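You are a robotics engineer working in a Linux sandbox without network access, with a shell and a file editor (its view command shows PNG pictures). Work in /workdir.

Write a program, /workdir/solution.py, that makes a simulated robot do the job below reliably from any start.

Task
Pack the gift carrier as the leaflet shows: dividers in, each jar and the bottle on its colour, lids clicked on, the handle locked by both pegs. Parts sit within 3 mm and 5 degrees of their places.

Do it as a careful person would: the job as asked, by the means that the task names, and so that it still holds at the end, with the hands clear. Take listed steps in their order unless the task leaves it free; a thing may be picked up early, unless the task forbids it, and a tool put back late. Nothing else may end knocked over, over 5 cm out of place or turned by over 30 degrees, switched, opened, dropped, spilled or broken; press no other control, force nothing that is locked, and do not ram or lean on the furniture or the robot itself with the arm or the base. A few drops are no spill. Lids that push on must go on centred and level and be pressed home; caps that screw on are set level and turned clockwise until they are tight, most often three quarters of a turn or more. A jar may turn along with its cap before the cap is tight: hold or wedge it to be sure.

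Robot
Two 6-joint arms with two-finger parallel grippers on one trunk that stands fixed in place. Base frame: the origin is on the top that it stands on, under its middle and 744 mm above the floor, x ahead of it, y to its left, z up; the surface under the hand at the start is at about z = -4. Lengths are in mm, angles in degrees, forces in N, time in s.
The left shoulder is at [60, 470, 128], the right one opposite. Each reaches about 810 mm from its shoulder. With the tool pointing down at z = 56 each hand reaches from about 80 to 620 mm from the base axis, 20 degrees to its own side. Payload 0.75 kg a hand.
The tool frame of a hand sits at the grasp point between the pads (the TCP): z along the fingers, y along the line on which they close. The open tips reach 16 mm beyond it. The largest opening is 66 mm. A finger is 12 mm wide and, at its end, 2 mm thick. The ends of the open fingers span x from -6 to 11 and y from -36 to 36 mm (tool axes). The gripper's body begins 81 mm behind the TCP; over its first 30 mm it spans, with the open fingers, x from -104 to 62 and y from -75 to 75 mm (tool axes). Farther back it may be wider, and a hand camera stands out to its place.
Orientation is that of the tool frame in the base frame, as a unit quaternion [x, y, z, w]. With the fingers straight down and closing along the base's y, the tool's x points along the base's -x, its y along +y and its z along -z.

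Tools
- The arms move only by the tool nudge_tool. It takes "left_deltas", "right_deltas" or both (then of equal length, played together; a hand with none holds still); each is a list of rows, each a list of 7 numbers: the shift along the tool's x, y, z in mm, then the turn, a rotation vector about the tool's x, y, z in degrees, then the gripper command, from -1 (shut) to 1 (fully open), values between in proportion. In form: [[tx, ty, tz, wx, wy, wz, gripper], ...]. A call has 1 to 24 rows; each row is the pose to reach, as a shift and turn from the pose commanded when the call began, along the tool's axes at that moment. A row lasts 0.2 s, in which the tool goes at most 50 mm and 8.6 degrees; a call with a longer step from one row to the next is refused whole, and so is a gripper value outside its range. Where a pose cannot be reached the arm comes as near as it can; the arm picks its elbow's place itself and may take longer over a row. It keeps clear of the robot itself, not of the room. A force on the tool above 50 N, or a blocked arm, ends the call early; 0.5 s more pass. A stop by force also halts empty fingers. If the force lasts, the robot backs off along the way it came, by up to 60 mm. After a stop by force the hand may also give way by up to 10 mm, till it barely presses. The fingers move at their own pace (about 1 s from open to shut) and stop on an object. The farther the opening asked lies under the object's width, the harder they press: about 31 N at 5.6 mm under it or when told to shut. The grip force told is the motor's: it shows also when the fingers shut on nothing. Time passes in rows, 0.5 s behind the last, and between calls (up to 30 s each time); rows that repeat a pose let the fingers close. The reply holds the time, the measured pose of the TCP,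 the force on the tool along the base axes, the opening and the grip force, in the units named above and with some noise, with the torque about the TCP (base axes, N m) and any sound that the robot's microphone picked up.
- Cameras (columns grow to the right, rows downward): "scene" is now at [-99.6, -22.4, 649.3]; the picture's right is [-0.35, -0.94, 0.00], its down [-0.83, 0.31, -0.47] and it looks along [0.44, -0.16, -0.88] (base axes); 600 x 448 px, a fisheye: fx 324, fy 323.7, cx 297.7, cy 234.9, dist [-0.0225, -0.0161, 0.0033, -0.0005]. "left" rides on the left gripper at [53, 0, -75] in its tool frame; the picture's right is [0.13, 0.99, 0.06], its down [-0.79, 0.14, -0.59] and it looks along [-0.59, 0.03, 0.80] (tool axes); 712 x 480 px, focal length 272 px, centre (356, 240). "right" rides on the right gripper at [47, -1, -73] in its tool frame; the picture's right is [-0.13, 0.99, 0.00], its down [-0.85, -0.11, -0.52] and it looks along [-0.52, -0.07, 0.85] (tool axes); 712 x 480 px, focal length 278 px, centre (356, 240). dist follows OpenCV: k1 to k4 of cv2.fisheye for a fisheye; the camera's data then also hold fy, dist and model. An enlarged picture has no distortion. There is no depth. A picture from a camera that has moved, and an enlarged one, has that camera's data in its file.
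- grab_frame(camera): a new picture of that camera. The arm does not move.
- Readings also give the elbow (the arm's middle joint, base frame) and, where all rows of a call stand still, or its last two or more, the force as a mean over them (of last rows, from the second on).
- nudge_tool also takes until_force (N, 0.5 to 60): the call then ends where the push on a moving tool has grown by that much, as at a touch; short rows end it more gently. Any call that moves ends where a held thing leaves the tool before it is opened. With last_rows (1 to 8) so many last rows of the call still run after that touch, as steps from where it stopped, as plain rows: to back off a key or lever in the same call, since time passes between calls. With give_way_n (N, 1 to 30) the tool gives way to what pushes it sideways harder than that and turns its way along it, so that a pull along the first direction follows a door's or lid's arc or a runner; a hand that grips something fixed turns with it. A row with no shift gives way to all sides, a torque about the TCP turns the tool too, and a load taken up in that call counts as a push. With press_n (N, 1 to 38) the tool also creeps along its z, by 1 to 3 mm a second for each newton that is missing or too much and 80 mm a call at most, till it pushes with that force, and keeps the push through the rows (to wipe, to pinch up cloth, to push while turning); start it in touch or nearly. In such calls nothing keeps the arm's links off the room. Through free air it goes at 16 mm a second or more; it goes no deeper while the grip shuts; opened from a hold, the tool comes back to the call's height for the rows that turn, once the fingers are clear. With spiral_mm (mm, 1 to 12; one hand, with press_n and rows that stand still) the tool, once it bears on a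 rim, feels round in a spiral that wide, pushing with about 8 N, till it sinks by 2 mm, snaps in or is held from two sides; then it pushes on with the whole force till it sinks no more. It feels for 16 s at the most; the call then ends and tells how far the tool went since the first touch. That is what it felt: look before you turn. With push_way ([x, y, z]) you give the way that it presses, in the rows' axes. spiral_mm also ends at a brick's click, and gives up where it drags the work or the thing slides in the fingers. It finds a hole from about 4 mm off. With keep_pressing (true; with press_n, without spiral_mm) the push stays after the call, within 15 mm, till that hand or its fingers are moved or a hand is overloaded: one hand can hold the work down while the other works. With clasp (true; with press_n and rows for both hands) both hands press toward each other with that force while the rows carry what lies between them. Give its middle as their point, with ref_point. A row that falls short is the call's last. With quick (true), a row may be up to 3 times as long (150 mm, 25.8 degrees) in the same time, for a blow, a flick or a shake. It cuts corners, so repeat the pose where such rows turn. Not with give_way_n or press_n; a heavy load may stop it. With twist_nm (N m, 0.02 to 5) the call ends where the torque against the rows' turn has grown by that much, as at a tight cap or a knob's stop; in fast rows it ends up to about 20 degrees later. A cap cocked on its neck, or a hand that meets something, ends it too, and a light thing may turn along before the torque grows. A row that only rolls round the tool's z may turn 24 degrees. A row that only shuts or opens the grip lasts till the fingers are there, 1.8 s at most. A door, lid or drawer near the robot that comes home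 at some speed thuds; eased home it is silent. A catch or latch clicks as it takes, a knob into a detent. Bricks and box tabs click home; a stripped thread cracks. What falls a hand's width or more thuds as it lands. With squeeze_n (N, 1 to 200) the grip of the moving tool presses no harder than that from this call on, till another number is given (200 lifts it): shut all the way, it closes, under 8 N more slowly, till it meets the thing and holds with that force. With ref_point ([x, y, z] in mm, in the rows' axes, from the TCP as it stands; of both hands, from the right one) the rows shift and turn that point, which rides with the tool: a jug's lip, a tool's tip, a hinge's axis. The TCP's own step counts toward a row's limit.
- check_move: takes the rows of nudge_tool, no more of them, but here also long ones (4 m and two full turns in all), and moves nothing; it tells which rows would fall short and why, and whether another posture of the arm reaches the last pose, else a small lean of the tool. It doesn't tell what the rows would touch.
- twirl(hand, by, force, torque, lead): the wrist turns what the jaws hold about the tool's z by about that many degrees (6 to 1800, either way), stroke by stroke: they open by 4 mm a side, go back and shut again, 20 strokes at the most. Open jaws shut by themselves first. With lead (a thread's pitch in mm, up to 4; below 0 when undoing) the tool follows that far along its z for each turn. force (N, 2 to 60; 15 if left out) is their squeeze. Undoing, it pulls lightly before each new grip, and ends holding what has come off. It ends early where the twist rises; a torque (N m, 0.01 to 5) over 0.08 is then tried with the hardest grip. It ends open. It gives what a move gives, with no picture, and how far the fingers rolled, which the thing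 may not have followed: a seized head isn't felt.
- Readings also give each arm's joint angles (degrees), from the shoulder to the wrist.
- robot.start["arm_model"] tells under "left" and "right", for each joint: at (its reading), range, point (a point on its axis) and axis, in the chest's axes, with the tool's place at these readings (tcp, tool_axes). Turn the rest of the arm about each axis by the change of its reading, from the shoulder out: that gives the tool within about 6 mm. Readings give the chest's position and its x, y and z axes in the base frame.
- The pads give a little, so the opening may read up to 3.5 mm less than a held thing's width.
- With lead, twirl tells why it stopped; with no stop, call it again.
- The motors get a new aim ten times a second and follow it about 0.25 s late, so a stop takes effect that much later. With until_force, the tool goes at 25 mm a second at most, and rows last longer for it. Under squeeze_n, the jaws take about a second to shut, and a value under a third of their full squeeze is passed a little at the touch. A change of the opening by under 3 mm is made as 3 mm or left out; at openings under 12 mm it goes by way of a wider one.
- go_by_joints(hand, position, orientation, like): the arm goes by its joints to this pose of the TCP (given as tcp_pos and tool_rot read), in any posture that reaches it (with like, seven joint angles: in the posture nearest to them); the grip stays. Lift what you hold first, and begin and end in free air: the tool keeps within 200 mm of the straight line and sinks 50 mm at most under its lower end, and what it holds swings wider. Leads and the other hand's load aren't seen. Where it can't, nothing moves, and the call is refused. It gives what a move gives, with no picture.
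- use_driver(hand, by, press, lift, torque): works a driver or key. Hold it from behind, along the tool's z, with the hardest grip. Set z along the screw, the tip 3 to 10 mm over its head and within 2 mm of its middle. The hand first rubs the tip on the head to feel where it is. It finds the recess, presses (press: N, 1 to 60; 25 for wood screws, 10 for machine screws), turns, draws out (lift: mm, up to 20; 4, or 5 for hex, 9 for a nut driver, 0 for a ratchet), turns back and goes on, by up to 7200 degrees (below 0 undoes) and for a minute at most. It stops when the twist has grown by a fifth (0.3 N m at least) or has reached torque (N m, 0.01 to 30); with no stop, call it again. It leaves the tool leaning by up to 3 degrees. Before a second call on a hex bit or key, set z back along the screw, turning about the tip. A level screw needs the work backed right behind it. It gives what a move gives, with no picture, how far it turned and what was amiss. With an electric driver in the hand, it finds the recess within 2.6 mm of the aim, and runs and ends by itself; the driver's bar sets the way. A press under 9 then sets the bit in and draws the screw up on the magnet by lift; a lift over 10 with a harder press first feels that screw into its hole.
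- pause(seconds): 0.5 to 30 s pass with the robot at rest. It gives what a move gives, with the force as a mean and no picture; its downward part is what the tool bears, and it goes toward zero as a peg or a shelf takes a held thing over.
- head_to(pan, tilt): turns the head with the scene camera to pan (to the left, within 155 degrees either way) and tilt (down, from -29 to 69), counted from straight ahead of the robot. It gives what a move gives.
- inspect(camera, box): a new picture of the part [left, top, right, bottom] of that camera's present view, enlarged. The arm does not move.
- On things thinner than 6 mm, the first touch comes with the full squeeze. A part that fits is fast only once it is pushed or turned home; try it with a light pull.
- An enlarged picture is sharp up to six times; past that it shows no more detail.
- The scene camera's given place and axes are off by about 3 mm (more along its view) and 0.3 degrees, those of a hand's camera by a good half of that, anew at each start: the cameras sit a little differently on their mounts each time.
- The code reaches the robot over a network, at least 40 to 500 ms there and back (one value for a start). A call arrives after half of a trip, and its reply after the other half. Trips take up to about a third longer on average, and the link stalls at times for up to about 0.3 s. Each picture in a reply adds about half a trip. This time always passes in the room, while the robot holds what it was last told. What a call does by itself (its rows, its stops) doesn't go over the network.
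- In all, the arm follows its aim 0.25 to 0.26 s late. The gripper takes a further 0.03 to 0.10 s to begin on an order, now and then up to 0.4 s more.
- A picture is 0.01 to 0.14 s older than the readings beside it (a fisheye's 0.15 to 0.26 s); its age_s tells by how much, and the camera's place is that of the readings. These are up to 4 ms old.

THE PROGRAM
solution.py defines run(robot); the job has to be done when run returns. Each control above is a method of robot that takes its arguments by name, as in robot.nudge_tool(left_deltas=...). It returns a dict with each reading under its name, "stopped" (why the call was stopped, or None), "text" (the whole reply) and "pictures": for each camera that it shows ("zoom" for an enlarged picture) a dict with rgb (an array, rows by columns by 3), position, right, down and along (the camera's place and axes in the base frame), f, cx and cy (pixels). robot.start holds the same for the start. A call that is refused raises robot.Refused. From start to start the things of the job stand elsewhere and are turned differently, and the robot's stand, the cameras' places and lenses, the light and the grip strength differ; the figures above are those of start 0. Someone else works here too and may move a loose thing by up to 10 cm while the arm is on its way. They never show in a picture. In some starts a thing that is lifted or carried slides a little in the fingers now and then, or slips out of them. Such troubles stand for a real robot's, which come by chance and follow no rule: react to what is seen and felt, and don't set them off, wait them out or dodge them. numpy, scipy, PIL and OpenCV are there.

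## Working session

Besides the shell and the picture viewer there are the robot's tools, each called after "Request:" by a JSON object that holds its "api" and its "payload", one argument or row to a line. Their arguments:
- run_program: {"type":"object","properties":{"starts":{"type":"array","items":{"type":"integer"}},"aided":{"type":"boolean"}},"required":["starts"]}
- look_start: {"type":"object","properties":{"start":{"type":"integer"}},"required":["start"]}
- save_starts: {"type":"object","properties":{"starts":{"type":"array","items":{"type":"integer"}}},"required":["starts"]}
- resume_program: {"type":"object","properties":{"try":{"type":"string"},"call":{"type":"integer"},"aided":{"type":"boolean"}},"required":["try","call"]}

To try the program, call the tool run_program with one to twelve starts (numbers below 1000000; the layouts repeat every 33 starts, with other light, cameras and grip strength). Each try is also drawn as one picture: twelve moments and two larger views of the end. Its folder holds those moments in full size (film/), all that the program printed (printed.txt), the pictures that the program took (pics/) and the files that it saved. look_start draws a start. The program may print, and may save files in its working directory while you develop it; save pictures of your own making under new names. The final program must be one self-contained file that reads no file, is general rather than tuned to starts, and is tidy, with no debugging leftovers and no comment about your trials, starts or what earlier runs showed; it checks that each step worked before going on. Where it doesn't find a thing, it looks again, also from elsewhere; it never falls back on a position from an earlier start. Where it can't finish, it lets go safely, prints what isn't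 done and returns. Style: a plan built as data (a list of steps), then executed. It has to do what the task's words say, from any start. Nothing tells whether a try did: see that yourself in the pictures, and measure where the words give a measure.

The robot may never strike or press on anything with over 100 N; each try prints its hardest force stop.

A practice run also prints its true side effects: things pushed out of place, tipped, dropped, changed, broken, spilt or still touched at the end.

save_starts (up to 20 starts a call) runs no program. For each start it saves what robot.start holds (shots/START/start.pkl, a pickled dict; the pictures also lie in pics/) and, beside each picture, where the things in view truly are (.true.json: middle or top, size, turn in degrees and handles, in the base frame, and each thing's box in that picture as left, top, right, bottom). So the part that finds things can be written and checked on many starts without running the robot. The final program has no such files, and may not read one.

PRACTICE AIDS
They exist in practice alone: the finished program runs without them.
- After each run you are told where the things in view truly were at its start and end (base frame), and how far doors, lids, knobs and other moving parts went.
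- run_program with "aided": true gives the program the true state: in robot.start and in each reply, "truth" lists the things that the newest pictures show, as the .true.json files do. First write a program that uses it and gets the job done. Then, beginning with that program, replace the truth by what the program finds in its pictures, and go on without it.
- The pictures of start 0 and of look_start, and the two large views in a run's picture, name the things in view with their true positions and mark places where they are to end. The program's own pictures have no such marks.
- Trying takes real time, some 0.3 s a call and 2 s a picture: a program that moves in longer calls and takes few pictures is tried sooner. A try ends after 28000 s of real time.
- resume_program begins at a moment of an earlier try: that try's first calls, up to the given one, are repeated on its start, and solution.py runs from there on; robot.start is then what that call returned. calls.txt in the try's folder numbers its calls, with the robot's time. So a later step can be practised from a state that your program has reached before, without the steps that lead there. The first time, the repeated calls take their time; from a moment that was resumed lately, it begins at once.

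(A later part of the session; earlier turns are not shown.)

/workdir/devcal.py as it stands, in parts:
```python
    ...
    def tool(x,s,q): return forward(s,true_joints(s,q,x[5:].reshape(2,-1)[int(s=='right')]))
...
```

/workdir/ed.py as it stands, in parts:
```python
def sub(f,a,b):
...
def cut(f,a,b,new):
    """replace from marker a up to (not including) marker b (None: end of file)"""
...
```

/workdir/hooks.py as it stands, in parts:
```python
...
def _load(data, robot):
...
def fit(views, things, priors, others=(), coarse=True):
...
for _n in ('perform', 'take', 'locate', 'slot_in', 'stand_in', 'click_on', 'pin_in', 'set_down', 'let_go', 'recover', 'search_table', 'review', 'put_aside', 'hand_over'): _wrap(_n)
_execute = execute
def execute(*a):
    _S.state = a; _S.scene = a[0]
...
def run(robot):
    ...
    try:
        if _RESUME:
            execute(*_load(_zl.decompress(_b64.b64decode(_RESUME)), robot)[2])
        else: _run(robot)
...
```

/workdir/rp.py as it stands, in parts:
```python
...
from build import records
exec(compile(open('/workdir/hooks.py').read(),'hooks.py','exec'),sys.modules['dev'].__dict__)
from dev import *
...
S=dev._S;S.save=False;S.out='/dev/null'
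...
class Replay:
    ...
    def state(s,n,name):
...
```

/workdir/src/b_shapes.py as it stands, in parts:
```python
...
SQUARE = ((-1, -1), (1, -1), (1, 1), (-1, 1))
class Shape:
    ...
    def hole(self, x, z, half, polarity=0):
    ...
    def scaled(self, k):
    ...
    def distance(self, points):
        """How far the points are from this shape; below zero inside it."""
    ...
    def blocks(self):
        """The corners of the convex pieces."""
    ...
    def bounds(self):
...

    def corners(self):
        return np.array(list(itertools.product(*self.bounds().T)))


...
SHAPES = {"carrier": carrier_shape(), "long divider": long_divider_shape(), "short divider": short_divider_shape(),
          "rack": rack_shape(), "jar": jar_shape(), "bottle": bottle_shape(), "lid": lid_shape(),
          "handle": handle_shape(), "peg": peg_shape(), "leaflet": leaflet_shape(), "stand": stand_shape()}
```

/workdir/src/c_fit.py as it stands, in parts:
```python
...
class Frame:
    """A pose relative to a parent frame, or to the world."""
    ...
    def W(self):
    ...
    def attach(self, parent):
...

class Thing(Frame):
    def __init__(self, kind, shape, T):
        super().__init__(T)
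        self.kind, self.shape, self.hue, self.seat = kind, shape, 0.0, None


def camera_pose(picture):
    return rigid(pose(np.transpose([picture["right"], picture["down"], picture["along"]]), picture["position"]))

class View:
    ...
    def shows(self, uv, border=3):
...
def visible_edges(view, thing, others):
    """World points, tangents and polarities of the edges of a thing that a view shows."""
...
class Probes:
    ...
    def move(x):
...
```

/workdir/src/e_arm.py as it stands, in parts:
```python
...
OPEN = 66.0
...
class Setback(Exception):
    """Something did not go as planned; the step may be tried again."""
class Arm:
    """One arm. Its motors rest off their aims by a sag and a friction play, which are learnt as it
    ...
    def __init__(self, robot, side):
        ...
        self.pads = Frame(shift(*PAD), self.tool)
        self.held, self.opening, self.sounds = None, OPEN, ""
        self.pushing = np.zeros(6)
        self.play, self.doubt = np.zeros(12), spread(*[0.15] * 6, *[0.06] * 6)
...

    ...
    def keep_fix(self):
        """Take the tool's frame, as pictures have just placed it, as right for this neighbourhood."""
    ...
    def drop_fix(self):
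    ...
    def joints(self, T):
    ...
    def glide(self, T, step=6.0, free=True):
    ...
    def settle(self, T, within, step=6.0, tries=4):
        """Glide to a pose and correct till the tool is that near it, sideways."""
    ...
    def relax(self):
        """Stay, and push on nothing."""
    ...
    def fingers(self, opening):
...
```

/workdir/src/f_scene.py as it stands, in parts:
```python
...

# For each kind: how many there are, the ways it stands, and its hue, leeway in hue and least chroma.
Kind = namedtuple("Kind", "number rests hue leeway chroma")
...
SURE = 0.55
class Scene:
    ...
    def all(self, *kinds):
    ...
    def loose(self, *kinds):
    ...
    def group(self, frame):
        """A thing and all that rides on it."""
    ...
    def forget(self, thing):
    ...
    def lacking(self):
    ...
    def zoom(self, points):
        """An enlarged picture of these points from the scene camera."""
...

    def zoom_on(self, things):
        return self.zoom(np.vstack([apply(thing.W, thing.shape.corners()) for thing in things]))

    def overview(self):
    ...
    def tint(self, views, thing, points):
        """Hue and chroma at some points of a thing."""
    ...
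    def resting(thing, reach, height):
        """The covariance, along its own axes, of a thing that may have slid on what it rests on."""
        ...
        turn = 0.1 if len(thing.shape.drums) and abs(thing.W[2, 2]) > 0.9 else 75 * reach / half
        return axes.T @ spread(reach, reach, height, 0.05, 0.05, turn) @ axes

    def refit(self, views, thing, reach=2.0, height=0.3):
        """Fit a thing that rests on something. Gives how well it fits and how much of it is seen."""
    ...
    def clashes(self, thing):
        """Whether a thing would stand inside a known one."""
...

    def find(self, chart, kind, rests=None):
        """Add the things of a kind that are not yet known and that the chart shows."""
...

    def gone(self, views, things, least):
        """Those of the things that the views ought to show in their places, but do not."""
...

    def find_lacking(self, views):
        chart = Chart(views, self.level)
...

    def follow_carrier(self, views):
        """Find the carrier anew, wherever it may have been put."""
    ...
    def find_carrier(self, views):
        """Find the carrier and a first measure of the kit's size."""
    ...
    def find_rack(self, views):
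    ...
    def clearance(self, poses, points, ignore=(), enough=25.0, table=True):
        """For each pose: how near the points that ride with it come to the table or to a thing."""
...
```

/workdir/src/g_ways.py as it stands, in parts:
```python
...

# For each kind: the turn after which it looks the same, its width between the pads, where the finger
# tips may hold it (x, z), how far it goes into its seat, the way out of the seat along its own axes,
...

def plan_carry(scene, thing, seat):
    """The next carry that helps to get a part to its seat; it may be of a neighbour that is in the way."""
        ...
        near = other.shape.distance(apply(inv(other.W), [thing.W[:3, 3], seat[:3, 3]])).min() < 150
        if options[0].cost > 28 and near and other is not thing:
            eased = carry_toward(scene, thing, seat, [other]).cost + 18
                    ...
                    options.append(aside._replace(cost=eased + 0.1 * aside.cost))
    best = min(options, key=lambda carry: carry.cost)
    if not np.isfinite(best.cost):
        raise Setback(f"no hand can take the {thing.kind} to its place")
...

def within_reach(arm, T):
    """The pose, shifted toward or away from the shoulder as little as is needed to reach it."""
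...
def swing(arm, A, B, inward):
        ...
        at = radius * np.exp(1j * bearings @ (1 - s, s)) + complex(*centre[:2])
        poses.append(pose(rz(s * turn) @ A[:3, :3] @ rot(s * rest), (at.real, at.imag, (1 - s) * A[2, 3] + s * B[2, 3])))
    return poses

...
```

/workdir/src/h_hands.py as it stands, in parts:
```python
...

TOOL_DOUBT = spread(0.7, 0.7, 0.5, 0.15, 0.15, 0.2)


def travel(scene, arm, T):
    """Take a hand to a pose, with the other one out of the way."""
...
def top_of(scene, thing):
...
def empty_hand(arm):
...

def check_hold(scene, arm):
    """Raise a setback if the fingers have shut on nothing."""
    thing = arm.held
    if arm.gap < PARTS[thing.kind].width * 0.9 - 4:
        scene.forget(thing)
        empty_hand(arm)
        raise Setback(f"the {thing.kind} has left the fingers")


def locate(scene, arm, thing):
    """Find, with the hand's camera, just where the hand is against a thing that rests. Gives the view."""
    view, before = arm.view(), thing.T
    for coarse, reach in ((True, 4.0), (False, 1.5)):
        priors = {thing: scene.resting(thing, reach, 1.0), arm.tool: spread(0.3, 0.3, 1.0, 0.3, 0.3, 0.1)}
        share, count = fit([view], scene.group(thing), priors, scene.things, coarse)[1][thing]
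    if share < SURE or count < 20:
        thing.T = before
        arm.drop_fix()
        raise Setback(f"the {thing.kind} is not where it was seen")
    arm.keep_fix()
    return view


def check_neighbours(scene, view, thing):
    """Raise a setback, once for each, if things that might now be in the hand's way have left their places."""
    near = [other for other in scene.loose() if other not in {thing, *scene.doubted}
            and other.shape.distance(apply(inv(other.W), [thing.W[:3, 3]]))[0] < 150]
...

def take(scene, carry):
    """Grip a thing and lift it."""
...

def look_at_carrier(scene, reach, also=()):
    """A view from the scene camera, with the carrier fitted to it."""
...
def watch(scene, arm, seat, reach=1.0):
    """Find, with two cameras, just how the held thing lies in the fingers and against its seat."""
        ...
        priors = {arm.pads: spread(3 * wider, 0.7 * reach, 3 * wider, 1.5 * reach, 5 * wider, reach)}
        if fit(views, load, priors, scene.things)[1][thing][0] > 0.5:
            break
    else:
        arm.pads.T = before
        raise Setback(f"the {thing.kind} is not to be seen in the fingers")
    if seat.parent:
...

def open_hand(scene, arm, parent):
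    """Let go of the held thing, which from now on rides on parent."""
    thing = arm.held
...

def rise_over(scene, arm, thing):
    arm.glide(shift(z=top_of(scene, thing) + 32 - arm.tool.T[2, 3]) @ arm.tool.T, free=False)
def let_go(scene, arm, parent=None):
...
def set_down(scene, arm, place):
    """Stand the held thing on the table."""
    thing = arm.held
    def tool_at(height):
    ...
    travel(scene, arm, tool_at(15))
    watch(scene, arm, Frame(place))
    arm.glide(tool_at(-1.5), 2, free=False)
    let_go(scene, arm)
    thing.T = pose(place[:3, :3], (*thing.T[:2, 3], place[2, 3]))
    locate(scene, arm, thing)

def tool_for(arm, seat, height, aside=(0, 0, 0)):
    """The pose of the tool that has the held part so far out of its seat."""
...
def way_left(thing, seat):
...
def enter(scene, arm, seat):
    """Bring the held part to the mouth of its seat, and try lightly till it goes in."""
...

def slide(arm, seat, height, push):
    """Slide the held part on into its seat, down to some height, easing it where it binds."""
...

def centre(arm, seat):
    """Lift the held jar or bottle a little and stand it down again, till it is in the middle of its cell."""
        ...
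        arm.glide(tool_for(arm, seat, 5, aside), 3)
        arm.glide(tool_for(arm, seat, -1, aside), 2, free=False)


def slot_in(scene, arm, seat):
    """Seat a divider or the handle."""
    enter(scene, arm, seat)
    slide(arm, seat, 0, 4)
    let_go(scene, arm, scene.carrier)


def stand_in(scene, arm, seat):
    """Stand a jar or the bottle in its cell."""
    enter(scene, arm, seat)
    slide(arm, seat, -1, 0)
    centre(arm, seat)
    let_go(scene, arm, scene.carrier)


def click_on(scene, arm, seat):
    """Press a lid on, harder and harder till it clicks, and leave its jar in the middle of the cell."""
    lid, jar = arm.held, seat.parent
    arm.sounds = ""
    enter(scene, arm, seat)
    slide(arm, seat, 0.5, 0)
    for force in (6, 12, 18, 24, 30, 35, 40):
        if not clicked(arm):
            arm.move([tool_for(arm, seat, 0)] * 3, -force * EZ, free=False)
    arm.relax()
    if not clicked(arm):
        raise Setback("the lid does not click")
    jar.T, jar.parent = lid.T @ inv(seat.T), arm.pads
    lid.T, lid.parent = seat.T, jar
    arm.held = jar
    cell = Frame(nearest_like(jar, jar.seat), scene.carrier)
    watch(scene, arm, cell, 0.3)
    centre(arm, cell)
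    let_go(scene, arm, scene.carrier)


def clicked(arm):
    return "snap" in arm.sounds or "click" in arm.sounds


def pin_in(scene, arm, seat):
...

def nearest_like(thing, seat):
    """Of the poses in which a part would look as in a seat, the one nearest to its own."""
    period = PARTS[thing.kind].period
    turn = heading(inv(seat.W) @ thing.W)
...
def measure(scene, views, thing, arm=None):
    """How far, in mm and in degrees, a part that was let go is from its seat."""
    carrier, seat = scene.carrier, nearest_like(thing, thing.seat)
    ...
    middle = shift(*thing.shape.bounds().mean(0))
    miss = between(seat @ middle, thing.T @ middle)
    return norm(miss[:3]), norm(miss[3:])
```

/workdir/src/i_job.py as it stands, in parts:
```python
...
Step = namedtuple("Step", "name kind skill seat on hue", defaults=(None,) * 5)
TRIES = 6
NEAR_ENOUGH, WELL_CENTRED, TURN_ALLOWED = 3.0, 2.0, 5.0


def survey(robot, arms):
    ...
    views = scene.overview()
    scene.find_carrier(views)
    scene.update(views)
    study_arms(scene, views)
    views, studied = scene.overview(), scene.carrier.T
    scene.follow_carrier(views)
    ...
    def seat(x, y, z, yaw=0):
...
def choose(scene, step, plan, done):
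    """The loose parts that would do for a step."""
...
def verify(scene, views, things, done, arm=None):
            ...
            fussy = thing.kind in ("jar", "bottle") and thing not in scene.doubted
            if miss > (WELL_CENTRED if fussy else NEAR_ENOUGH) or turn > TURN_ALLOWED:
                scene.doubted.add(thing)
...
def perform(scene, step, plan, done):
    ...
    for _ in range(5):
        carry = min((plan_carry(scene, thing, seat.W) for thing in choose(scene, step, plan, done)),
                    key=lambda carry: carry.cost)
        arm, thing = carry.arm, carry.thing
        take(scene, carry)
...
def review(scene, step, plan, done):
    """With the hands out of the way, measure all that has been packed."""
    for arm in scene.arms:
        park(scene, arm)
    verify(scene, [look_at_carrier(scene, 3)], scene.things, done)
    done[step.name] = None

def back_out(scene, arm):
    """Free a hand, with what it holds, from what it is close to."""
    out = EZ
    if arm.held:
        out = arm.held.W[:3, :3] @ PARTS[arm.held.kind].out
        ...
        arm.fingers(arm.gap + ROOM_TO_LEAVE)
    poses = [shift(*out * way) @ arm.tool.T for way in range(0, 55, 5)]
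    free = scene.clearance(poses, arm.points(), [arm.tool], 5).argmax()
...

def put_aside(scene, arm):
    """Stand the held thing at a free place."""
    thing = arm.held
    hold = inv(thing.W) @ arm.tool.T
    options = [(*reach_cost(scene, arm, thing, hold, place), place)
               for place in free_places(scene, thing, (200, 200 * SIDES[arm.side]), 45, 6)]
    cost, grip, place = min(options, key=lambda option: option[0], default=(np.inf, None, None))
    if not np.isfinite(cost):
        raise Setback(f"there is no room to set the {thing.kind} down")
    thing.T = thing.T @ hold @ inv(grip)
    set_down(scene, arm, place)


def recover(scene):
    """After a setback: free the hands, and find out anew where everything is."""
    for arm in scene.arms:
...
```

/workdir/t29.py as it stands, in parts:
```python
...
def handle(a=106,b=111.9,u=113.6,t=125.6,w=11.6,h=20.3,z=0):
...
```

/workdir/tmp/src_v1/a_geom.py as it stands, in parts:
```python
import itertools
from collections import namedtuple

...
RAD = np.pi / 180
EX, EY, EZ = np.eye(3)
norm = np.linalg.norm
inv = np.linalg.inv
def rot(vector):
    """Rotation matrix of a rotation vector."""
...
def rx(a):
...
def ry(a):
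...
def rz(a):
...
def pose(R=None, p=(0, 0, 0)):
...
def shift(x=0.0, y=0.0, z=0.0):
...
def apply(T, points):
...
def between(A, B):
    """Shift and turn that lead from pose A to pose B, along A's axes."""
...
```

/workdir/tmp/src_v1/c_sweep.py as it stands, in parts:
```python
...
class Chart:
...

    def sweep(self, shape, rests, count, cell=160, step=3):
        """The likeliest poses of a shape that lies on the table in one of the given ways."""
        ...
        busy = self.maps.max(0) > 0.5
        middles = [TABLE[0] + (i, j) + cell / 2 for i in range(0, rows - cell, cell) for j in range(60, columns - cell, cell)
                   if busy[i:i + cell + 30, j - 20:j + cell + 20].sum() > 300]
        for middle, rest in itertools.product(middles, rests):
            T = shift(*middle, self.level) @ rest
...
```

```bash
cd /workdir
python3 - <<'EOF'
from ed import *
# ---------- shapes
sub('b_shapes.py','''    def corners(self):
''','''    def laid(self, R, height=0.0):
        """The pose in which it has this attitude, its middle over the origin and its lowest point at a height."""
        middle = R @ self.bounds().mean(0)
        return pose(R, (-middle[0], -middle[1], height - (self.points @ R[2]).min()))

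    def corners(self):
''')
sub('b_shapes.py','''        middle = R @ self.bounds().mean(0)
        return pose(R, (-middle[0], -middle[1], height - (self.points @ R[2]).min()))
''','''        middle = R @ self.bounds().mean(0)
        return pose(R, (-middle[0], -middle[1], height - (np.vstack(self.blocks()) @ R[2]).min()))
''')
sub('c_fit.py','''class Thing(Frame):
    def __init__(self, kind, shape, T):
        super().__init__(T)
        self.kind, self.shape, self.hue, self.seat = kind, shape, 0.0, None
''','''class Thing(Frame):
    """A shape at a pose. One that has fallen need not rest flat on the table."""

    def __init__(self, kind, shape, T):
        super().__init__(T)
        self.kind, self.shape = kind, shape
        self.hue, self.seat, self.fallen = 0.0, None, False
''')
# ---------- sweep
sub('c_sweep.py','''    def sweep(self''','''    def erase_edges(self, thing, others):
        """Take only the outlines of a known thing off the chart, so that what lies on it still shows."""
        mask = np.zeros(self.maps.shape[1:], np.uint8)
        for view in self.views:
            points, tangents, _ = visible_edges(view, thing, others)
            ends = np.stack([self.cast(points + way * tangents)[0][:, ::-1] for way in (-3, 3)], 1)
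            cv2.polylines(mask, list(ends.round().astype(np.int32)), False, 1, 5)
        self.maps[:, mask > 0] = np.minimum(self.maps[:, mask > 0], 0.3)

    def sweep(self''')
sub('c_sweep.py','''        middles = [TABLE[0] + (i, j) + cell / 2 for i in range(0, rows - cell, cell) for j in range(60, columns - cell, cell)
                   if busy''','''        middles = [TABLE[0] + (i, j) + cell / 2
                   for i in range(0, rows - cell, cell) for j in range(60, columns - cell, cell)
                   if busy''')
# ---------- scene
cut('f_scene.py','# For each kind: how many','SURE =','''# For each kind: how many there are, the turn after which it looks the same, the steps in which turns are
# tried, its attitude when it has toppled, and its hue, leeway in hue and least chroma.
Kind = namedtuple("Kind", "number period step toppled hue leeway chroma")
KINDS = {
    "handle": Kind(1, 180, 2.5, rx(90), 32, 25, 0.4),
    "long divider": Kind(1, 180, 3, rx(90), 43, 25, 0.25),
    "short divider": Kind(2, 180, 4, rx(90), 43, 25, 0.25),
    "bottle": Kind(1, 15, 7.5, rx(90), -143, 35, 0.3),
    "jar": Kind(5, 15, 7.5, rx(90), 0, 180, 0.2),
    "lid": Kind(5, 15, 15, rx(90), 58, 30, 0.0),
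    "peg": Kind(2, 360, 15, ry(-90), -2, 24, 0.2),
}
UPRIGHT = np.eye(3)
ASKEW = [rx(a) for a in (20, 45, 68, 112)] + [ry(b) @ rx(a) for a, b in ((0, 12), (90, 8), (90, 18), (70, 12))]
''')
cut('f_scene.py','''        return axes.T @ spread(reach, reach, height, 0.05, 0.05, turn) @ axes''','    def refit','''        if thing.fallen:
            return axes.T @ spread(reach + 2, reach + 2, 5, 5, 5, turn) @ axes
        return axes.T @ spread(reach, reach, height, 0.05, 0.05, turn) @ axes

''')
cut('f_scene.py','    def find(self, chart','    def gone','''    def candidates(self, chart, kind, lies, fallen=False):
        """Things of a kind, each with a merit, that the chart shows lying in one of these ways (attitude, height)."""
        spec, shape, found = KINDS[kind], SHAPES[kind].scaled(self.scale), []
        rests = [T for R, height in lies
                 for T in turned(spec.period if R is UPRIGHT else 360, spec.step, shape.laid(R, height))]
        for score, T in chart.sweep(shape, rests, 5 * spec.number + 5 * len(lies) + 3):
            thing = Thing(kind, shape, T)
            thing.fallen = fallen
            share, seen = self.refit(chart.views, thing, height=2.0 if "divider" in kind else 0.5)
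            thing.hue, chroma = self.tint(chart.views, thing, shape.paint)
            gleams = kind == "lid" and 0 <= chroma < 0.35 and score > 0.6
            coloured = gleams or abs(wrap(thing.hue - spec.hue)) <= spec.leeway and chroma > max(spec.chroma, 0.15)
            if share > SURE and seen > 0.3 and coloured:
                found.append((share * min(seen + 0.2, 1) ** 0.3 + 0.5 * score, thing))
        return found

    def admit(self, chart, candidates):
        """Add the best of these things, as far as any of their kind are missing."""
        for merit, thing in sorted(candidates, key=lambda entry: -entry[0]):
            if merit > 0.85 and thing.kind in self.lacking() and not self.clashes(thing):
                thing.fallen |= lean(thing.T) > 30
                self.things.append(thing)
                chart.erase(thing)

''')
cut('f_scene.py','    def find_lacking','    def follow_carrier','''    def find_lacking(self, views, toppled=True):
        """Look for missing things that stand on the table, or also for those that lie toppled on it."""
        chart = Chart(views, self.level)
        for thing in self.things:
            chart.erase(thing)
        for kind in self.lacking():
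            lies = [(UPRIGHT, 3 if "divider" in kind else 0)] + [(KINDS[kind].toppled, 0)] * toppled
            self.admit(chart, self.candidates(chart, kind, lies))

    def find_askew(self, views):
        """Look for missing things that lie on others or lean against them."""
        chart = Chart(views, self.level)
        for thing in self.things:
            if thing.kind in ("stand", "leaflet"):
                chart.erase(thing)
            else:
                chart.erase_edges(thing, self.things)
        for kind in self.lacking():
            lies = [*itertools.product((UPRIGHT, KINDS[kind].toppled), (14, 44, 72)), *((R, 2) for R in ASKEW)]
            self.admit(chart, self.candidates(chart, kind, lies, fallen=True))

    def update(self, views):
        """Forget the loose things that are no longer in their places, and look for all that are missing."""
        for thing in self.gone(views, self.loose(), SURE):
            self.forget(thing)
        for find in (self.find_lacking, self.find_askew):
            if self.lacking():
                find(views)

''')
sub('i_job.py','''    scene.find_carrier(views)
    scene.update(views)
''','''    scene.find_carrier(views)
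    scene.find_lacking(views, toppled=False)
''')
sub('i_job.py','''    scene.update(views)
    scene.find_rack(views)
''','''    scene.find_lacking(views, toppled=False)
    scene.find_rack(views)
''')
# ---------- ways
cut('g_ways.py','# For each kind: the turn','def plan_carry','''# For each kind: its width between the pads, where the finger tips may hold it (x, z), how far it goes into
# its seat, the way out of the seat along its own axes, and how far off it may be where it goes in.
Part = namedtuple("Part", "width holds depth out play")
PARTS = {
    "long divider": Part(8, [(0, 18), (-12, 18), (12, 18)], 34, EZ, 0.5),
    "short divider": Part(8, [(-20, 18), (20, 18), (-32, 18), (32, 18)], 34, EZ, 0.5),
    "jar": Part(44, [(0, 37.5)], 34, EZ, 2.0),
    "bottle": Part(44, [(0, 44)], 34, EZ, 2.0),
    "lid": Part(45, [(0, 4)], 11.5, EZ, 0.6),
    "handle": Part(24, [(0, 113), (-30, 113), (30, 113)], 36, EZ, 0.6),
    "peg": Part(16, [(-11, 3)], 20.6, -EX, 0.8),
}
TILTS = (0, 12, -12, 24, -24, 36, -36, 48, -48)
TIP = PAD + 4 * EZ
ROOM_TO_TAKE, ROOM_TO_LEAVE, ROOM_IN_NOTCH = 12.0, 7.0, 5.0

# A hold: the tool's pose in the part's frame, the width between the pads, and how much wider they may open.
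Hold = namedtuple("Hold", "cost T width room")
# A carry: the like poses of a hold in which a thing is taken and is left, and where it is left.
Carry = namedtuple("Carry", "cost arm thing hold taken left place")


def toppled(thing):
    return lean(thing.W) > 30


def upright_holds(kind, scale):
    part = PARTS[kind]
    for (x, z), tilt, yaw in itertools.product(part.holds, TILTS, (0, 180) if kind == "peg" else (0,)):
        height = z * scale + 4 * np.cos(tilt * RAD) + 5.5 * abs(np.sin(tilt * RAD))
        pads = pose(down(yaw, tilt), (x * scale, 0, height))
        yield Hold((tilt / 30) ** 2 / 2 + abs(x) / 50, pads @ shift(*-PAD), part.width * scale, ROOM_TO_TAKE)


def toppled_holds(kind, scale):
    """Slanting holds, with which a quarter turn round the pads stands a part up, and square ones to shift it."""
    flat = [down(90, 90) @ rz(90) @ ry(tilt) for tilt in (0, 25, -25)]
    tips = {
        "long divider": [(down(90, 45), (0, -1.2, 23.5), 50.4, ROOM_IN_NOTCH),
                         *((R, (x, 0.3, 17), 34, ROOM_TO_TAKE) for R in flat for x in (0, -55, 55))],
        "short divider": [*((down(90, 48), (x, -1, 0), 55.7, ROOM_IN_NOTCH) for x in (-32.6, 32.6)),
                          *((R, (x, 0.3, 17), 34, ROOM_TO_TAKE) for R in flat for x in (-20, 20, -45, 45))],
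        "handle": [*((down(90, 45), (x, 6, 58), 6, ROOM_TO_TAKE) for x in (-109, 109)),
                   *((R, (x, 5, 119), 13, ROOM_TO_TAKE) for R in flat for x in (0, -50, 50))],
        "jar": [(down(0, tilt), (9, 0, 26), 44, ROOM_TO_TAKE) for tilt in (36, 45, 54, 72, 90, 110)],
        "bottle": [(down(0, tilt), (9, 0, 32), 44, ROOM_TO_TAKE) for tilt in (36, 45, 54, 72, 90, 110)],
        "lid": [(down(0, tilt), (3, 0, z), 45, ROOM_TO_TAKE) for tilt, z in ((45, 6), (90, 7), (135, 9))],
        "peg": [(down(0, -tilt), (-13, 0, 6.5), 16, ROOM_TO_TAKE) for tilt in (45, 75)],
    }
    for (R, tip, width, room), roll in itertools.product(tips[kind], (0, 180)):
        yield Hold(0, pose(R @ rz(roll), np.multiply(tip, scale)) @ shift(*-TIP), width * scale, room)


def opening_at(scene, hold, T):
    """How wide the fingers open to take a part at T: in the carrier there is less room."""
    cramped = scene.carrier.shape.distance(apply(inv(scene.carrier.W), [T[:3, 3]]))[0] < 5
    return min(hold.width + hold.room, hold.width + ROOM_TO_LEAVE if cramped else OPEN)


def reach_cost(scene, arm, thing, hold, T, seated=False, ignore=()):
    """The cost of the best of the like poses of a hold on a part at T, and that pose.
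    The hand comes down from above, and at a seat it goes the last stroke the way the part goes in."""
    part = PARTS[thing.kind]
    back = T[:3, :3] @ part.out * (part.depth + 12) if seated else 45 * EZ
    way = np.array([shift(*back * s) for s in (0, 0.3, 1)] + [shift(*back + z * EZ) for z in (30, 70, 110)])
    grips = np.array(turned(360, KINDS[thing.kind].period, hold.T))
    poses = way @ (T @ grips)[:, None]
    cost = hold.cost + strain(arm.side, arm.joints(poses[:, [0, 3]]), 6).mean(1)
    able = np.flatnonzero(np.isfinite(cost))
    if len(able):
        points = hand_points(opening_at(scene, hold, T))
        gaps = scene.clearance(poses[able].reshape(-1, 4, 4), points, [thing, *ignore]).reshape(len(able), -1)
        cost[able] += np.where(gaps.min(1) > 0.6, (10 / np.maximum(gaps, 0.6)) @ (0.5, 0.5, 0.5, 1, 1, 1), np.inf)
    return cost.min(), grips[cost.argmin()]


def reach_costs(scene, thing, T, seated=False, ignore=()):
    """Cost, pose, arm and hold, for each arm and each hold of a part at T."""
    holds = (toppled_holds if toppled(thing) else upright_holds)(thing.kind, scene.scale)
    return [(*reach_cost(scene, arm, thing, hold, T, seated, ignore), arm, hold)
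            for arm, hold in itertools.product(scene.arms, holds)]


def cheapest(carries):
    return min(carries, key=lambda carry: carry.cost, default=Carry(np.inf, *[None] * 6))


def best_carry(thing, starts, ends, place=None):
    return cheapest(Carry(take + leave, arm, thing, hold, taken, left, place)
                    for (take, taken, arm, hold), (leave, left, _, _) in zip(starts, ends))


def free_places(scene, thing, near, room, number=3, attitude=UPRIGHT, height=0.0):
    """Poses on the table, not far from a point, where the part would have most room."""
    period = KINDS[thing.kind].period if attitude is UPRIGHT else 360
    rests = np.array(turned(period, 45, thing.shape.laid(attitude, height)))
    footprint = apply(inv(rests[0]), apply(rests[0], thing.shape.points[::4]) * (1, 1, 0) + 5 * EZ)
    places = []
    for x, y in itertools.product(range(60, 500, 30), range(-390, 400, 30)):
        poses = shift(x, y, scene.level) @ rests
        gaps = scene.clearance(poses, footprint, [thing], room, table=False)
        good = gaps > max(15, 0.6 * gaps.max())
        if good.any():
            places.append((gaps[good].mean() - 0.06 * norm((x, y) - np.array(near)), (x, y), poses[good]))
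    chosen = {}
    for _, spot, poses in sorted(places, key=lambda place: -place[0]):
        if len(chosen) < number and all(norm(np.subtract(spot, other)) > 70 for other in chosen):
            chosen[spot] = poses
    return [T for poses in chosen.values() for T in poses]


def carry_upright(scene, thing, ignore):
    """The best carry that stands a toppled part up, or that lays it where this is easier.
    The fingers reach below a short divider, so that it is let go a little above the table."""
    near, height = thing.W[:2, 3], 6 if thing.kind == "short divider" else 0
    starts = reach_costs(scene, thing, thing.W, False, ignore)
    stands = [(reach_costs(scene, thing, place), place)
              for place in free_places(scene, thing, near, 60, 5, UPRIGHT, height)]
    options = [best_carry(thing, starts, *stand) for stand in stands]
    if cheapest(options).cost > 30:
        for place in free_places(scene, thing, near, 60, 5, KINDS[thing.kind].toppled):
            stop = reach_costs(scene, thing, place)
            first = best_carry(thing, starts, stop, place)
            second = cheapest(best_carry(thing, stop, *stand) for stand in stands)
            options.append(first._replace(cost=max(first.cost, second.cost) + 8))
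    return cheapest(options)


def carry_toward(scene, thing, seat, ignore=()):
    """The best carry to a seat, or to a place on the table from where a new hold gets there."""
    if toppled(thing):
        return carry_upright(scene, thing, ignore)
    starts, ends = reach_costs(scene, thing, thing.W, False, ignore), reach_costs(scene, thing, seat, True, ignore)
    options = [best_carry(thing, starts, ends)]
    if options[0].cost > 22 and all(np.isfinite([entry[0] for entry in costs]).any() for costs in (starts, ends)):
        for place in free_places(scene, thing, (140, 0), 45):
            stop = reach_costs(scene, thing, place)
            first = best_carry(thing, starts, stop, place)
            options.append(first._replace(cost=max(first.cost, best_carry(thing, stop, ends).cost) + 8))
    return cheapest(options)


''')
sub('g_ways.py','if options[0].cost > 28 and near and other is not thing:','if options[0].cost > 28 and near and other is not thing and not toppled(other):')
sub('g_ways.py','    best = min(options, key=lambda carry: carry.cost)\n','    best = cheapest(options)\n')
sub('g_ways.py','''        poses.append(pose(rz(s * turn) @ A[:3, :3] @ rot(s * rest), (at.real, at.imag, (1 - s) * A[2, 3] + s * B[2, 3])))
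''','''        height = (1 - s) * A[2, 3] + s * B[2, 3]
        poses.append(pose(rz(s * turn) @ A[:3, :3] @ rot(s * rest), (at.real, at.imag, height)))
''')
# ---------- hands
sub('e_arm.py','''        self.held, self.opening, self.sounds = None, OPEN, ""
''','''        self.held, self.hold, self.opening, self.sounds = None, None, OPEN, ""
''')
cut('h_hands.py','def check_hold','def check_neighbours','''def check_hold(scene, arm):
    """Raise a setback if the fingers have shut on nothing."""
    thing = arm.held
    if thing and arm.gap < max(0.8 * arm.hold.width - 4, 2):
        scene.forget(thing)
        empty_hand(arm)
        raise Setback(f"the {thing.kind} has left the fingers")


def locate(scene, arm, thing):
    """Find, with the hand's camera, just where the hand is against a thing that rests. Gives the view."""
    views, before = [arm.view()], thing.T
    if thing.fallen:
        views.append(scene.zoom_on([thing], 30))
    for coarse, reach in ((True, 4.0), (False, 1.5)):
        priors = {thing: scene.resting(thing, reach, 1.0), arm.tool: spread(0.3, 0.3, 1.0, 0.3, 0.3, 0.1)}
        share, count = fit(views, scene.group(thing), priors, scene.things, coarse)[1][thing]
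    if share < SURE or count < 20:
        thing.T = before
        arm.drop_fix()
        raise Setback(f"the {thing.kind} is not where it was seen")
    arm.keep_fix()
    return views[0]


''')
sub('f_scene.py','''    def zoom_on(self, things):
        return self.zoom(np.vstack([apply(thing.W, thing.shape.corners()) for thing in things]))
''','''    def zoom_on(self, things, margin=0):
        corners = np.vstack([apply(thing.W, thing.shape.corners()) for thing in things])
        return self.zoom(np.vstack([corners + (margin * x, margin * y, 0) for x, y in SQUARE]))
''')
cut('h_hands.py','def take(','def look_at_carrier','''def way_out(scene, thing):
    """The direction in which a part comes free: upward, unless it is a peg in its hole."""
    pinned = thing.kind == "peg" and scene.carrier.shape.distance(
        apply(inv(scene.carrier.W) @ thing.W, thing.shape.points)).min() < -1.5
    return thing.W[:3, :3] @ PARTS["peg"].out if pinned else EZ


def take(scene, carry):
    """Grip a thing and lift it."""
    arm, thing, hold = carry.arm, carry.thing, carry.hold
    arm.opening = opening_at(scene, hold, thing.W)
    rise = top_of(scene, thing) + 32 - (thing.W @ carry.taken)[2, 3]
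    travel(scene, arm, shift(z=rise + 10 * thing.fallen) @ thing.W @ carry.taken)
    check_neighbours(scene, locate(scene, arm, thing), thing)
    if scene.clearance([thing.W @ carry.taken], arm.points(), [thing], table=False)[0] < -1:
        raise Setback(f"the {thing.kind} needs another hold")
    arm.settle(shift(z=rise - 10) @ thing.W @ carry.taken, hold.room / 8)
    arm.settle(thing.W @ carry.taken, 0.8)
    arm.fingers(0)
    if not hold.width - 4.5 < arm.gap < hold.width + 2.5:
        raise Setback(f"the fingers did not shut on the {thing.kind}")
    thing.attach(arm.pads)
    thing.T = thing.T @ carry.taken @ inv(carry.left)
    squared = inv(arm.pads.T) @ inv(carry.left)
    thing.T = pose(squared[:3, :3], (thing.T[0, 3], squared[1, 3], thing.T[2, 3]))
    arm.held, arm.hold, thing.fallen = thing, hold, False
    arm.glide(shift(*30 * way_out(scene, thing)) @ arm.tool.T, free=False)
    check_hold(scene, arm)


''')
cut('h_hands.py','def open_hand','def rise_over','''def open_hand(arm, parent):
    """Let go of the held thing, which from now on rides on parent."""
    arm.relax()
    arm.held.attach(parent)
    empty_hand(arm)
    arm.fingers(arm.hold.width + min(arm.hold.room, ROOM_TO_LEAVE))


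''')
sub('h_hands.py','    open_hand(scene, arm, parent)\n','    open_hand(arm, parent)\n')
sub('h_hands.py','''    """Stand the held thing on the table."""''','''    """Put the held thing on the table."""''')
sub('h_hands.py','''    thing.T = pose(place[:3, :3], (*thing.T[:2, 3], place[2, 3]))
''','''    thing.T = pose(place[:3, :3], (*thing.T[:2, 3], thing.shape.laid(place[:3, :3], scene.level)[2, 3]))
''')
sub('h_hands.py','''        if fit(views, load, priors, scene.things)[1][thing][0] > 0.5:
''','''        if max(share for share, _ in fit(views, load, priors, scene.things)[1].values()) > 0.5:
''')
cut('h_hands.py','def slide(','def centre(','''def slide(scene, arm, seat, height, leeway, push=0):
    """Slide the held part on, in short strokes, down to some height over its seat, easing it where it binds."""
    thing = arm.held
    out, rng = PARTS[thing.kind].out, np.random.default_rng(0)
    for attempt in range(6):
        aside = np.cross(out, rng.normal(size=3)) * min(0.5 * attempt, 1.5)
        way = way_left(thing, seat) - height
        for goal in np.linspace(height + way, height, int(abs(way) / 12) + 2)[1:]:
            arm.glide(tool_for(arm, seat, goal, aside), 3, free=False)
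            if way_left(thing, seat) > goal + 6:
                break
        else:
            if push:
                arm.move([tool_for(arm, seat, height - 1, aside)] * 2, -push * seat.W[:3, :3] @ out, free=False)
            if way_left(thing, seat) < height + leeway:
                return
        arm.glide(tool_for(arm, seat, way_left(thing, seat) + 4), 3, free=False)
        watch(scene, arm, seat, 0.6)
    raise Setback(f"the {thing.kind} does not go home")


''')
cut('h_hands.py','def slot_in(','def nearest_like(','''def slot_in(scene, arm, seat):
    """Seat a divider or the handle."""
    enter(scene, arm, seat)
    slide(scene, arm, seat, 0, 3, push=4)
    let_go(scene, arm, scene.carrier)


def stand_in(scene, arm, seat):
    """Stand a jar or the bottle in its cell."""
    enter(scene, arm, seat)
    slide(scene, arm, seat, -0.5, 5)
    centre(arm, seat)
    let_go(scene, arm, scene.carrier)


def poking(arm, point, direction):
    """The present pose of the tool on the held part, shifted so that shut fingers would touch it at a point."""
    hold = inv(arm.held.W) @ arm.tool.T
    tips = apply(hold, [TIP - 5.5 * EX, TIP + 5.5 * EX])
    weights = np.exp(2 * (tips - tips.mean(0)) @ direction)
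    return shift(*point - weights @ tips / weights.sum()) @ hold


def click_on(scene, arm, seat):
    """Set a lid on its jar, and press on its middle with the shut fingers, harder and harder, till it clicks."""
    lid = arm.held
    arm.sounds = ""
    enter(scene, arm, seat)
    slide(scene, arm, seat, 1, 4)
    touching = seat.W @ poking(arm, lid.shape.bounds()[1] * EZ, -EZ)
    open_hand(arm, seat.parent)
    lid.T = seat.T
    arm.glide(shift(z=9) @ touching, free=False)
    arm.fingers(0)
    arm.settle(shift(z=5) @ touching, 1.5)
    for force in (5, 12, 19, 26, 32, 37, 42):
        if not clicked(arm):
            arm.move([touching] * 3, -force * EZ, free=False)
    arm.relax()
    rise_over(scene, arm, lid)
    arm.fingers(40)
    if not clicked(arm):
        lid.attach(None)
        lid.fallen = True
        raise Setback("the lid does not click")


def clicked(arm):
    return "snap" in arm.sounds or "click" in arm.sounds


def pin_in(scene, arm, seat):
    """Put a peg most of the way in, let go, and nudge it home with the shut fingers."""
    peg = arm.held
    enter(scene, arm, seat)
    slide(scene, arm, seat, 4.5, 3)
    low, high = peg.shape.bounds()
    touching = poking(arm, np.array([low[0], 0, (low[2] + high[2]) / 2]), EX)
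    open_hand(arm, scene.carrier)
    for beyond in (2, 4, 6):
        arm.settle(seat.W @ shift(-13) @ touching, 1.2)
        arm.fingers(0)
        arm.glide(seat.W @ shift(beyond) @ touching, 2, free=False)
        arm.glide(seat.W @ shift(-10) @ touching, free=False)
        arm.fingers(40)
        peg.T = seat.T @ shift(-1.5)
        if measure(scene, [look_at_carrier(scene, 4), arm.view()], peg, arm)[0] < WELL_PLACED:
            break
    rise_over(scene, arm, peg)


''')
sub('h_hands.py','period = PARTS[thing.kind].period','period = KINDS[thing.kind].period')
sub('h_hands.py','''    miss = between(seat @ middle, thing.T @ middle)
''','''    miss = between(seat @ middle, thing.T @ middle)
    miss[2] = max(miss[2], 0)
''')
sub('h_hands.py','''    """How far, in mm and in degrees, a part that was let go is from its seat."""''','''    """How far, in mm and in degrees, a part that was let go is from its seat, which it cannot lie below."""''')
sub('h_hands.py','arm.glide(tool_for(arm, seat, -1, aside), 2, free=False)','arm.glide(tool_for(arm, seat, -0.5, aside), 2, free=False)')
sub('h_hands.py','TOOL_DOUBT = spread(0.7, 0.7, 0.5, 0.15, 0.15, 0.2)\n','''TOOL_DOUBT = spread(0.7, 0.7, 0.5, 0.15, 0.15, 0.2)
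WELL_PLACED, MISS_ALLOWED, TURN_ALLOWED, TURN_DOUBT = 2.0, 3.0, 5.0, 3.0
''')
# ---------- job
sub('i_job.py','NEAR_ENOUGH, WELL_CENTRED, TURN_ALLOWED = 3.0, 2.0, 5.0\n','')
sub('i_job.py','TRIES = 6','TRIES = 8')
sub('i_job.py','if miss > (WELL_CENTRED if fussy else NEAR_ENOUGH) or turn > TURN_ALLOWED:','if miss > (WELL_PLACED if fussy else MISS_ALLOWED) or turn > TURN_ALLOWED + TURN_DOUBT:')
sub('i_job.py','''        carry = min((plan_carry(scene, thing, seat.W) for thing in choose(scene, step, plan, done)),
                    key=lambda carry: carry.cost)
''','''        carry = cheapest(plan_carry(scene, thing, seat.W) for thing in choose(scene, step, plan, done))
        if not np.isfinite(carry.cost):
            raise Setback(f"no hand can take the {step.kind} to its place")
''')
cut('g_ways.py','    best = cheapest(options)\n','def within_reach','''    return cheapest(options)


''')
sub('i_job.py','''    """With the hands out of the way, measure all that has been packed."""''','''    """With the hands out of the way, measure all packed parts that are still in sight."""''')
sub('i_job.py','''scene.things, done)
    done[step.name] = None''','''scene.all("jar", "bottle", "handle", "peg"), done)
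    done[step.name] = None''')
cut('i_job.py','''    out = EZ
    if arm.held:''','    poses = [shift(*out','''    with contextlib.suppress(Setback):
        check_hold(scene, arm)
    if not arm.held and arm.opening < arm.gap - 3:
        arm.fingers(arm.gap + ROOM_TO_LEAVE)
    out = way_out(scene, arm.held) if arm.held else EZ
''')
sub('a_geom.py','import itertools\n','import contextlib\nimport itertools\n')
cut('i_job.py','def put_aside','def recover','''def put_aside(scene, arm):
    """Put the held thing at a free place, upright if the hold allows it."""
    thing, near = arm.held, (200, 200 * SIDES[arm.side])
    hold = arm.hold._replace(T=inv(thing.W) @ arm.tool.T)
    for attitude, height in itertools.product((UPRIGHT, KINDS[thing.kind].toppled), (0, 3, 7)):
        options = [(*reach_cost(scene, arm, thing, hold, place), place)
                   for place in free_places(scene, thing, near, 45, 6, attitude, height)]
        cost, grip, place = min(options, key=lambda option: option[0], default=(np.inf, None, None))
        if np.isfinite(cost):
            thing.T = thing.T @ hold.T @ inv(grip)
            return set_down(scene, arm, place)
    raise Setback(f"there is no room to set the {thing.kind} down")


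''')
sub('h_hands.py','''    watch(scene, arm, Frame(place))
    arm.glide(tool_at(-1.5), 2, free=False)
''','''    with contextlib.suppress(Unseen):
        watch(scene, arm, Frame(place))
    arm.glide(tool_at(-1.5), 2, free=False)
''')
sub('h_hands.py','raise Setback(f"the {thing.kind} is not to be seen in the fingers")','raise Unseen(f"the {thing.kind} is not to be seen in the fingers")')
sub('h_hands.py','def travel(','''class Unseen(Setback):
    """The fingers hold a thing, but the cameras do not tell how."""


def travel(''')
sub('/workdir/hooks.py','''            execute(*_load(_zl.decompress(_b64.b64decode(_RESUME)), robot)[2])''','''            execute(*_load(_zl.decompress(_b64.b64decode(_RESUME)), robot)[2])''')
sub('/workdir/hooks.py','''_execute = execute
''','''Thing.fallen = False; Arm.hold = Hold(0, np.eye(4), 44, 12)
_execute = execute
''')
EOF
python3 lint.py; grep -h ">recover" runs/014_start5/log.txt runs/014_start6/log.txt | head -20 | awk '{printf "%s ", $1}'
cat > t36.py <<'EOF'
# replay a recover() offline, then plan
from rp import *
R=Replay(sys.argv[1]);sc,=R.state(int(sys.argv[2]),'recover');S.out='/dev/stdout';t=time.time()
try: dev._execute(*S.state)
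except Diverged as e: print('diverged',e)
print(time.time()-t)
EOF
```

```text
unused EY
238 247 275 303 331 190 277 285 313 341 369 
```

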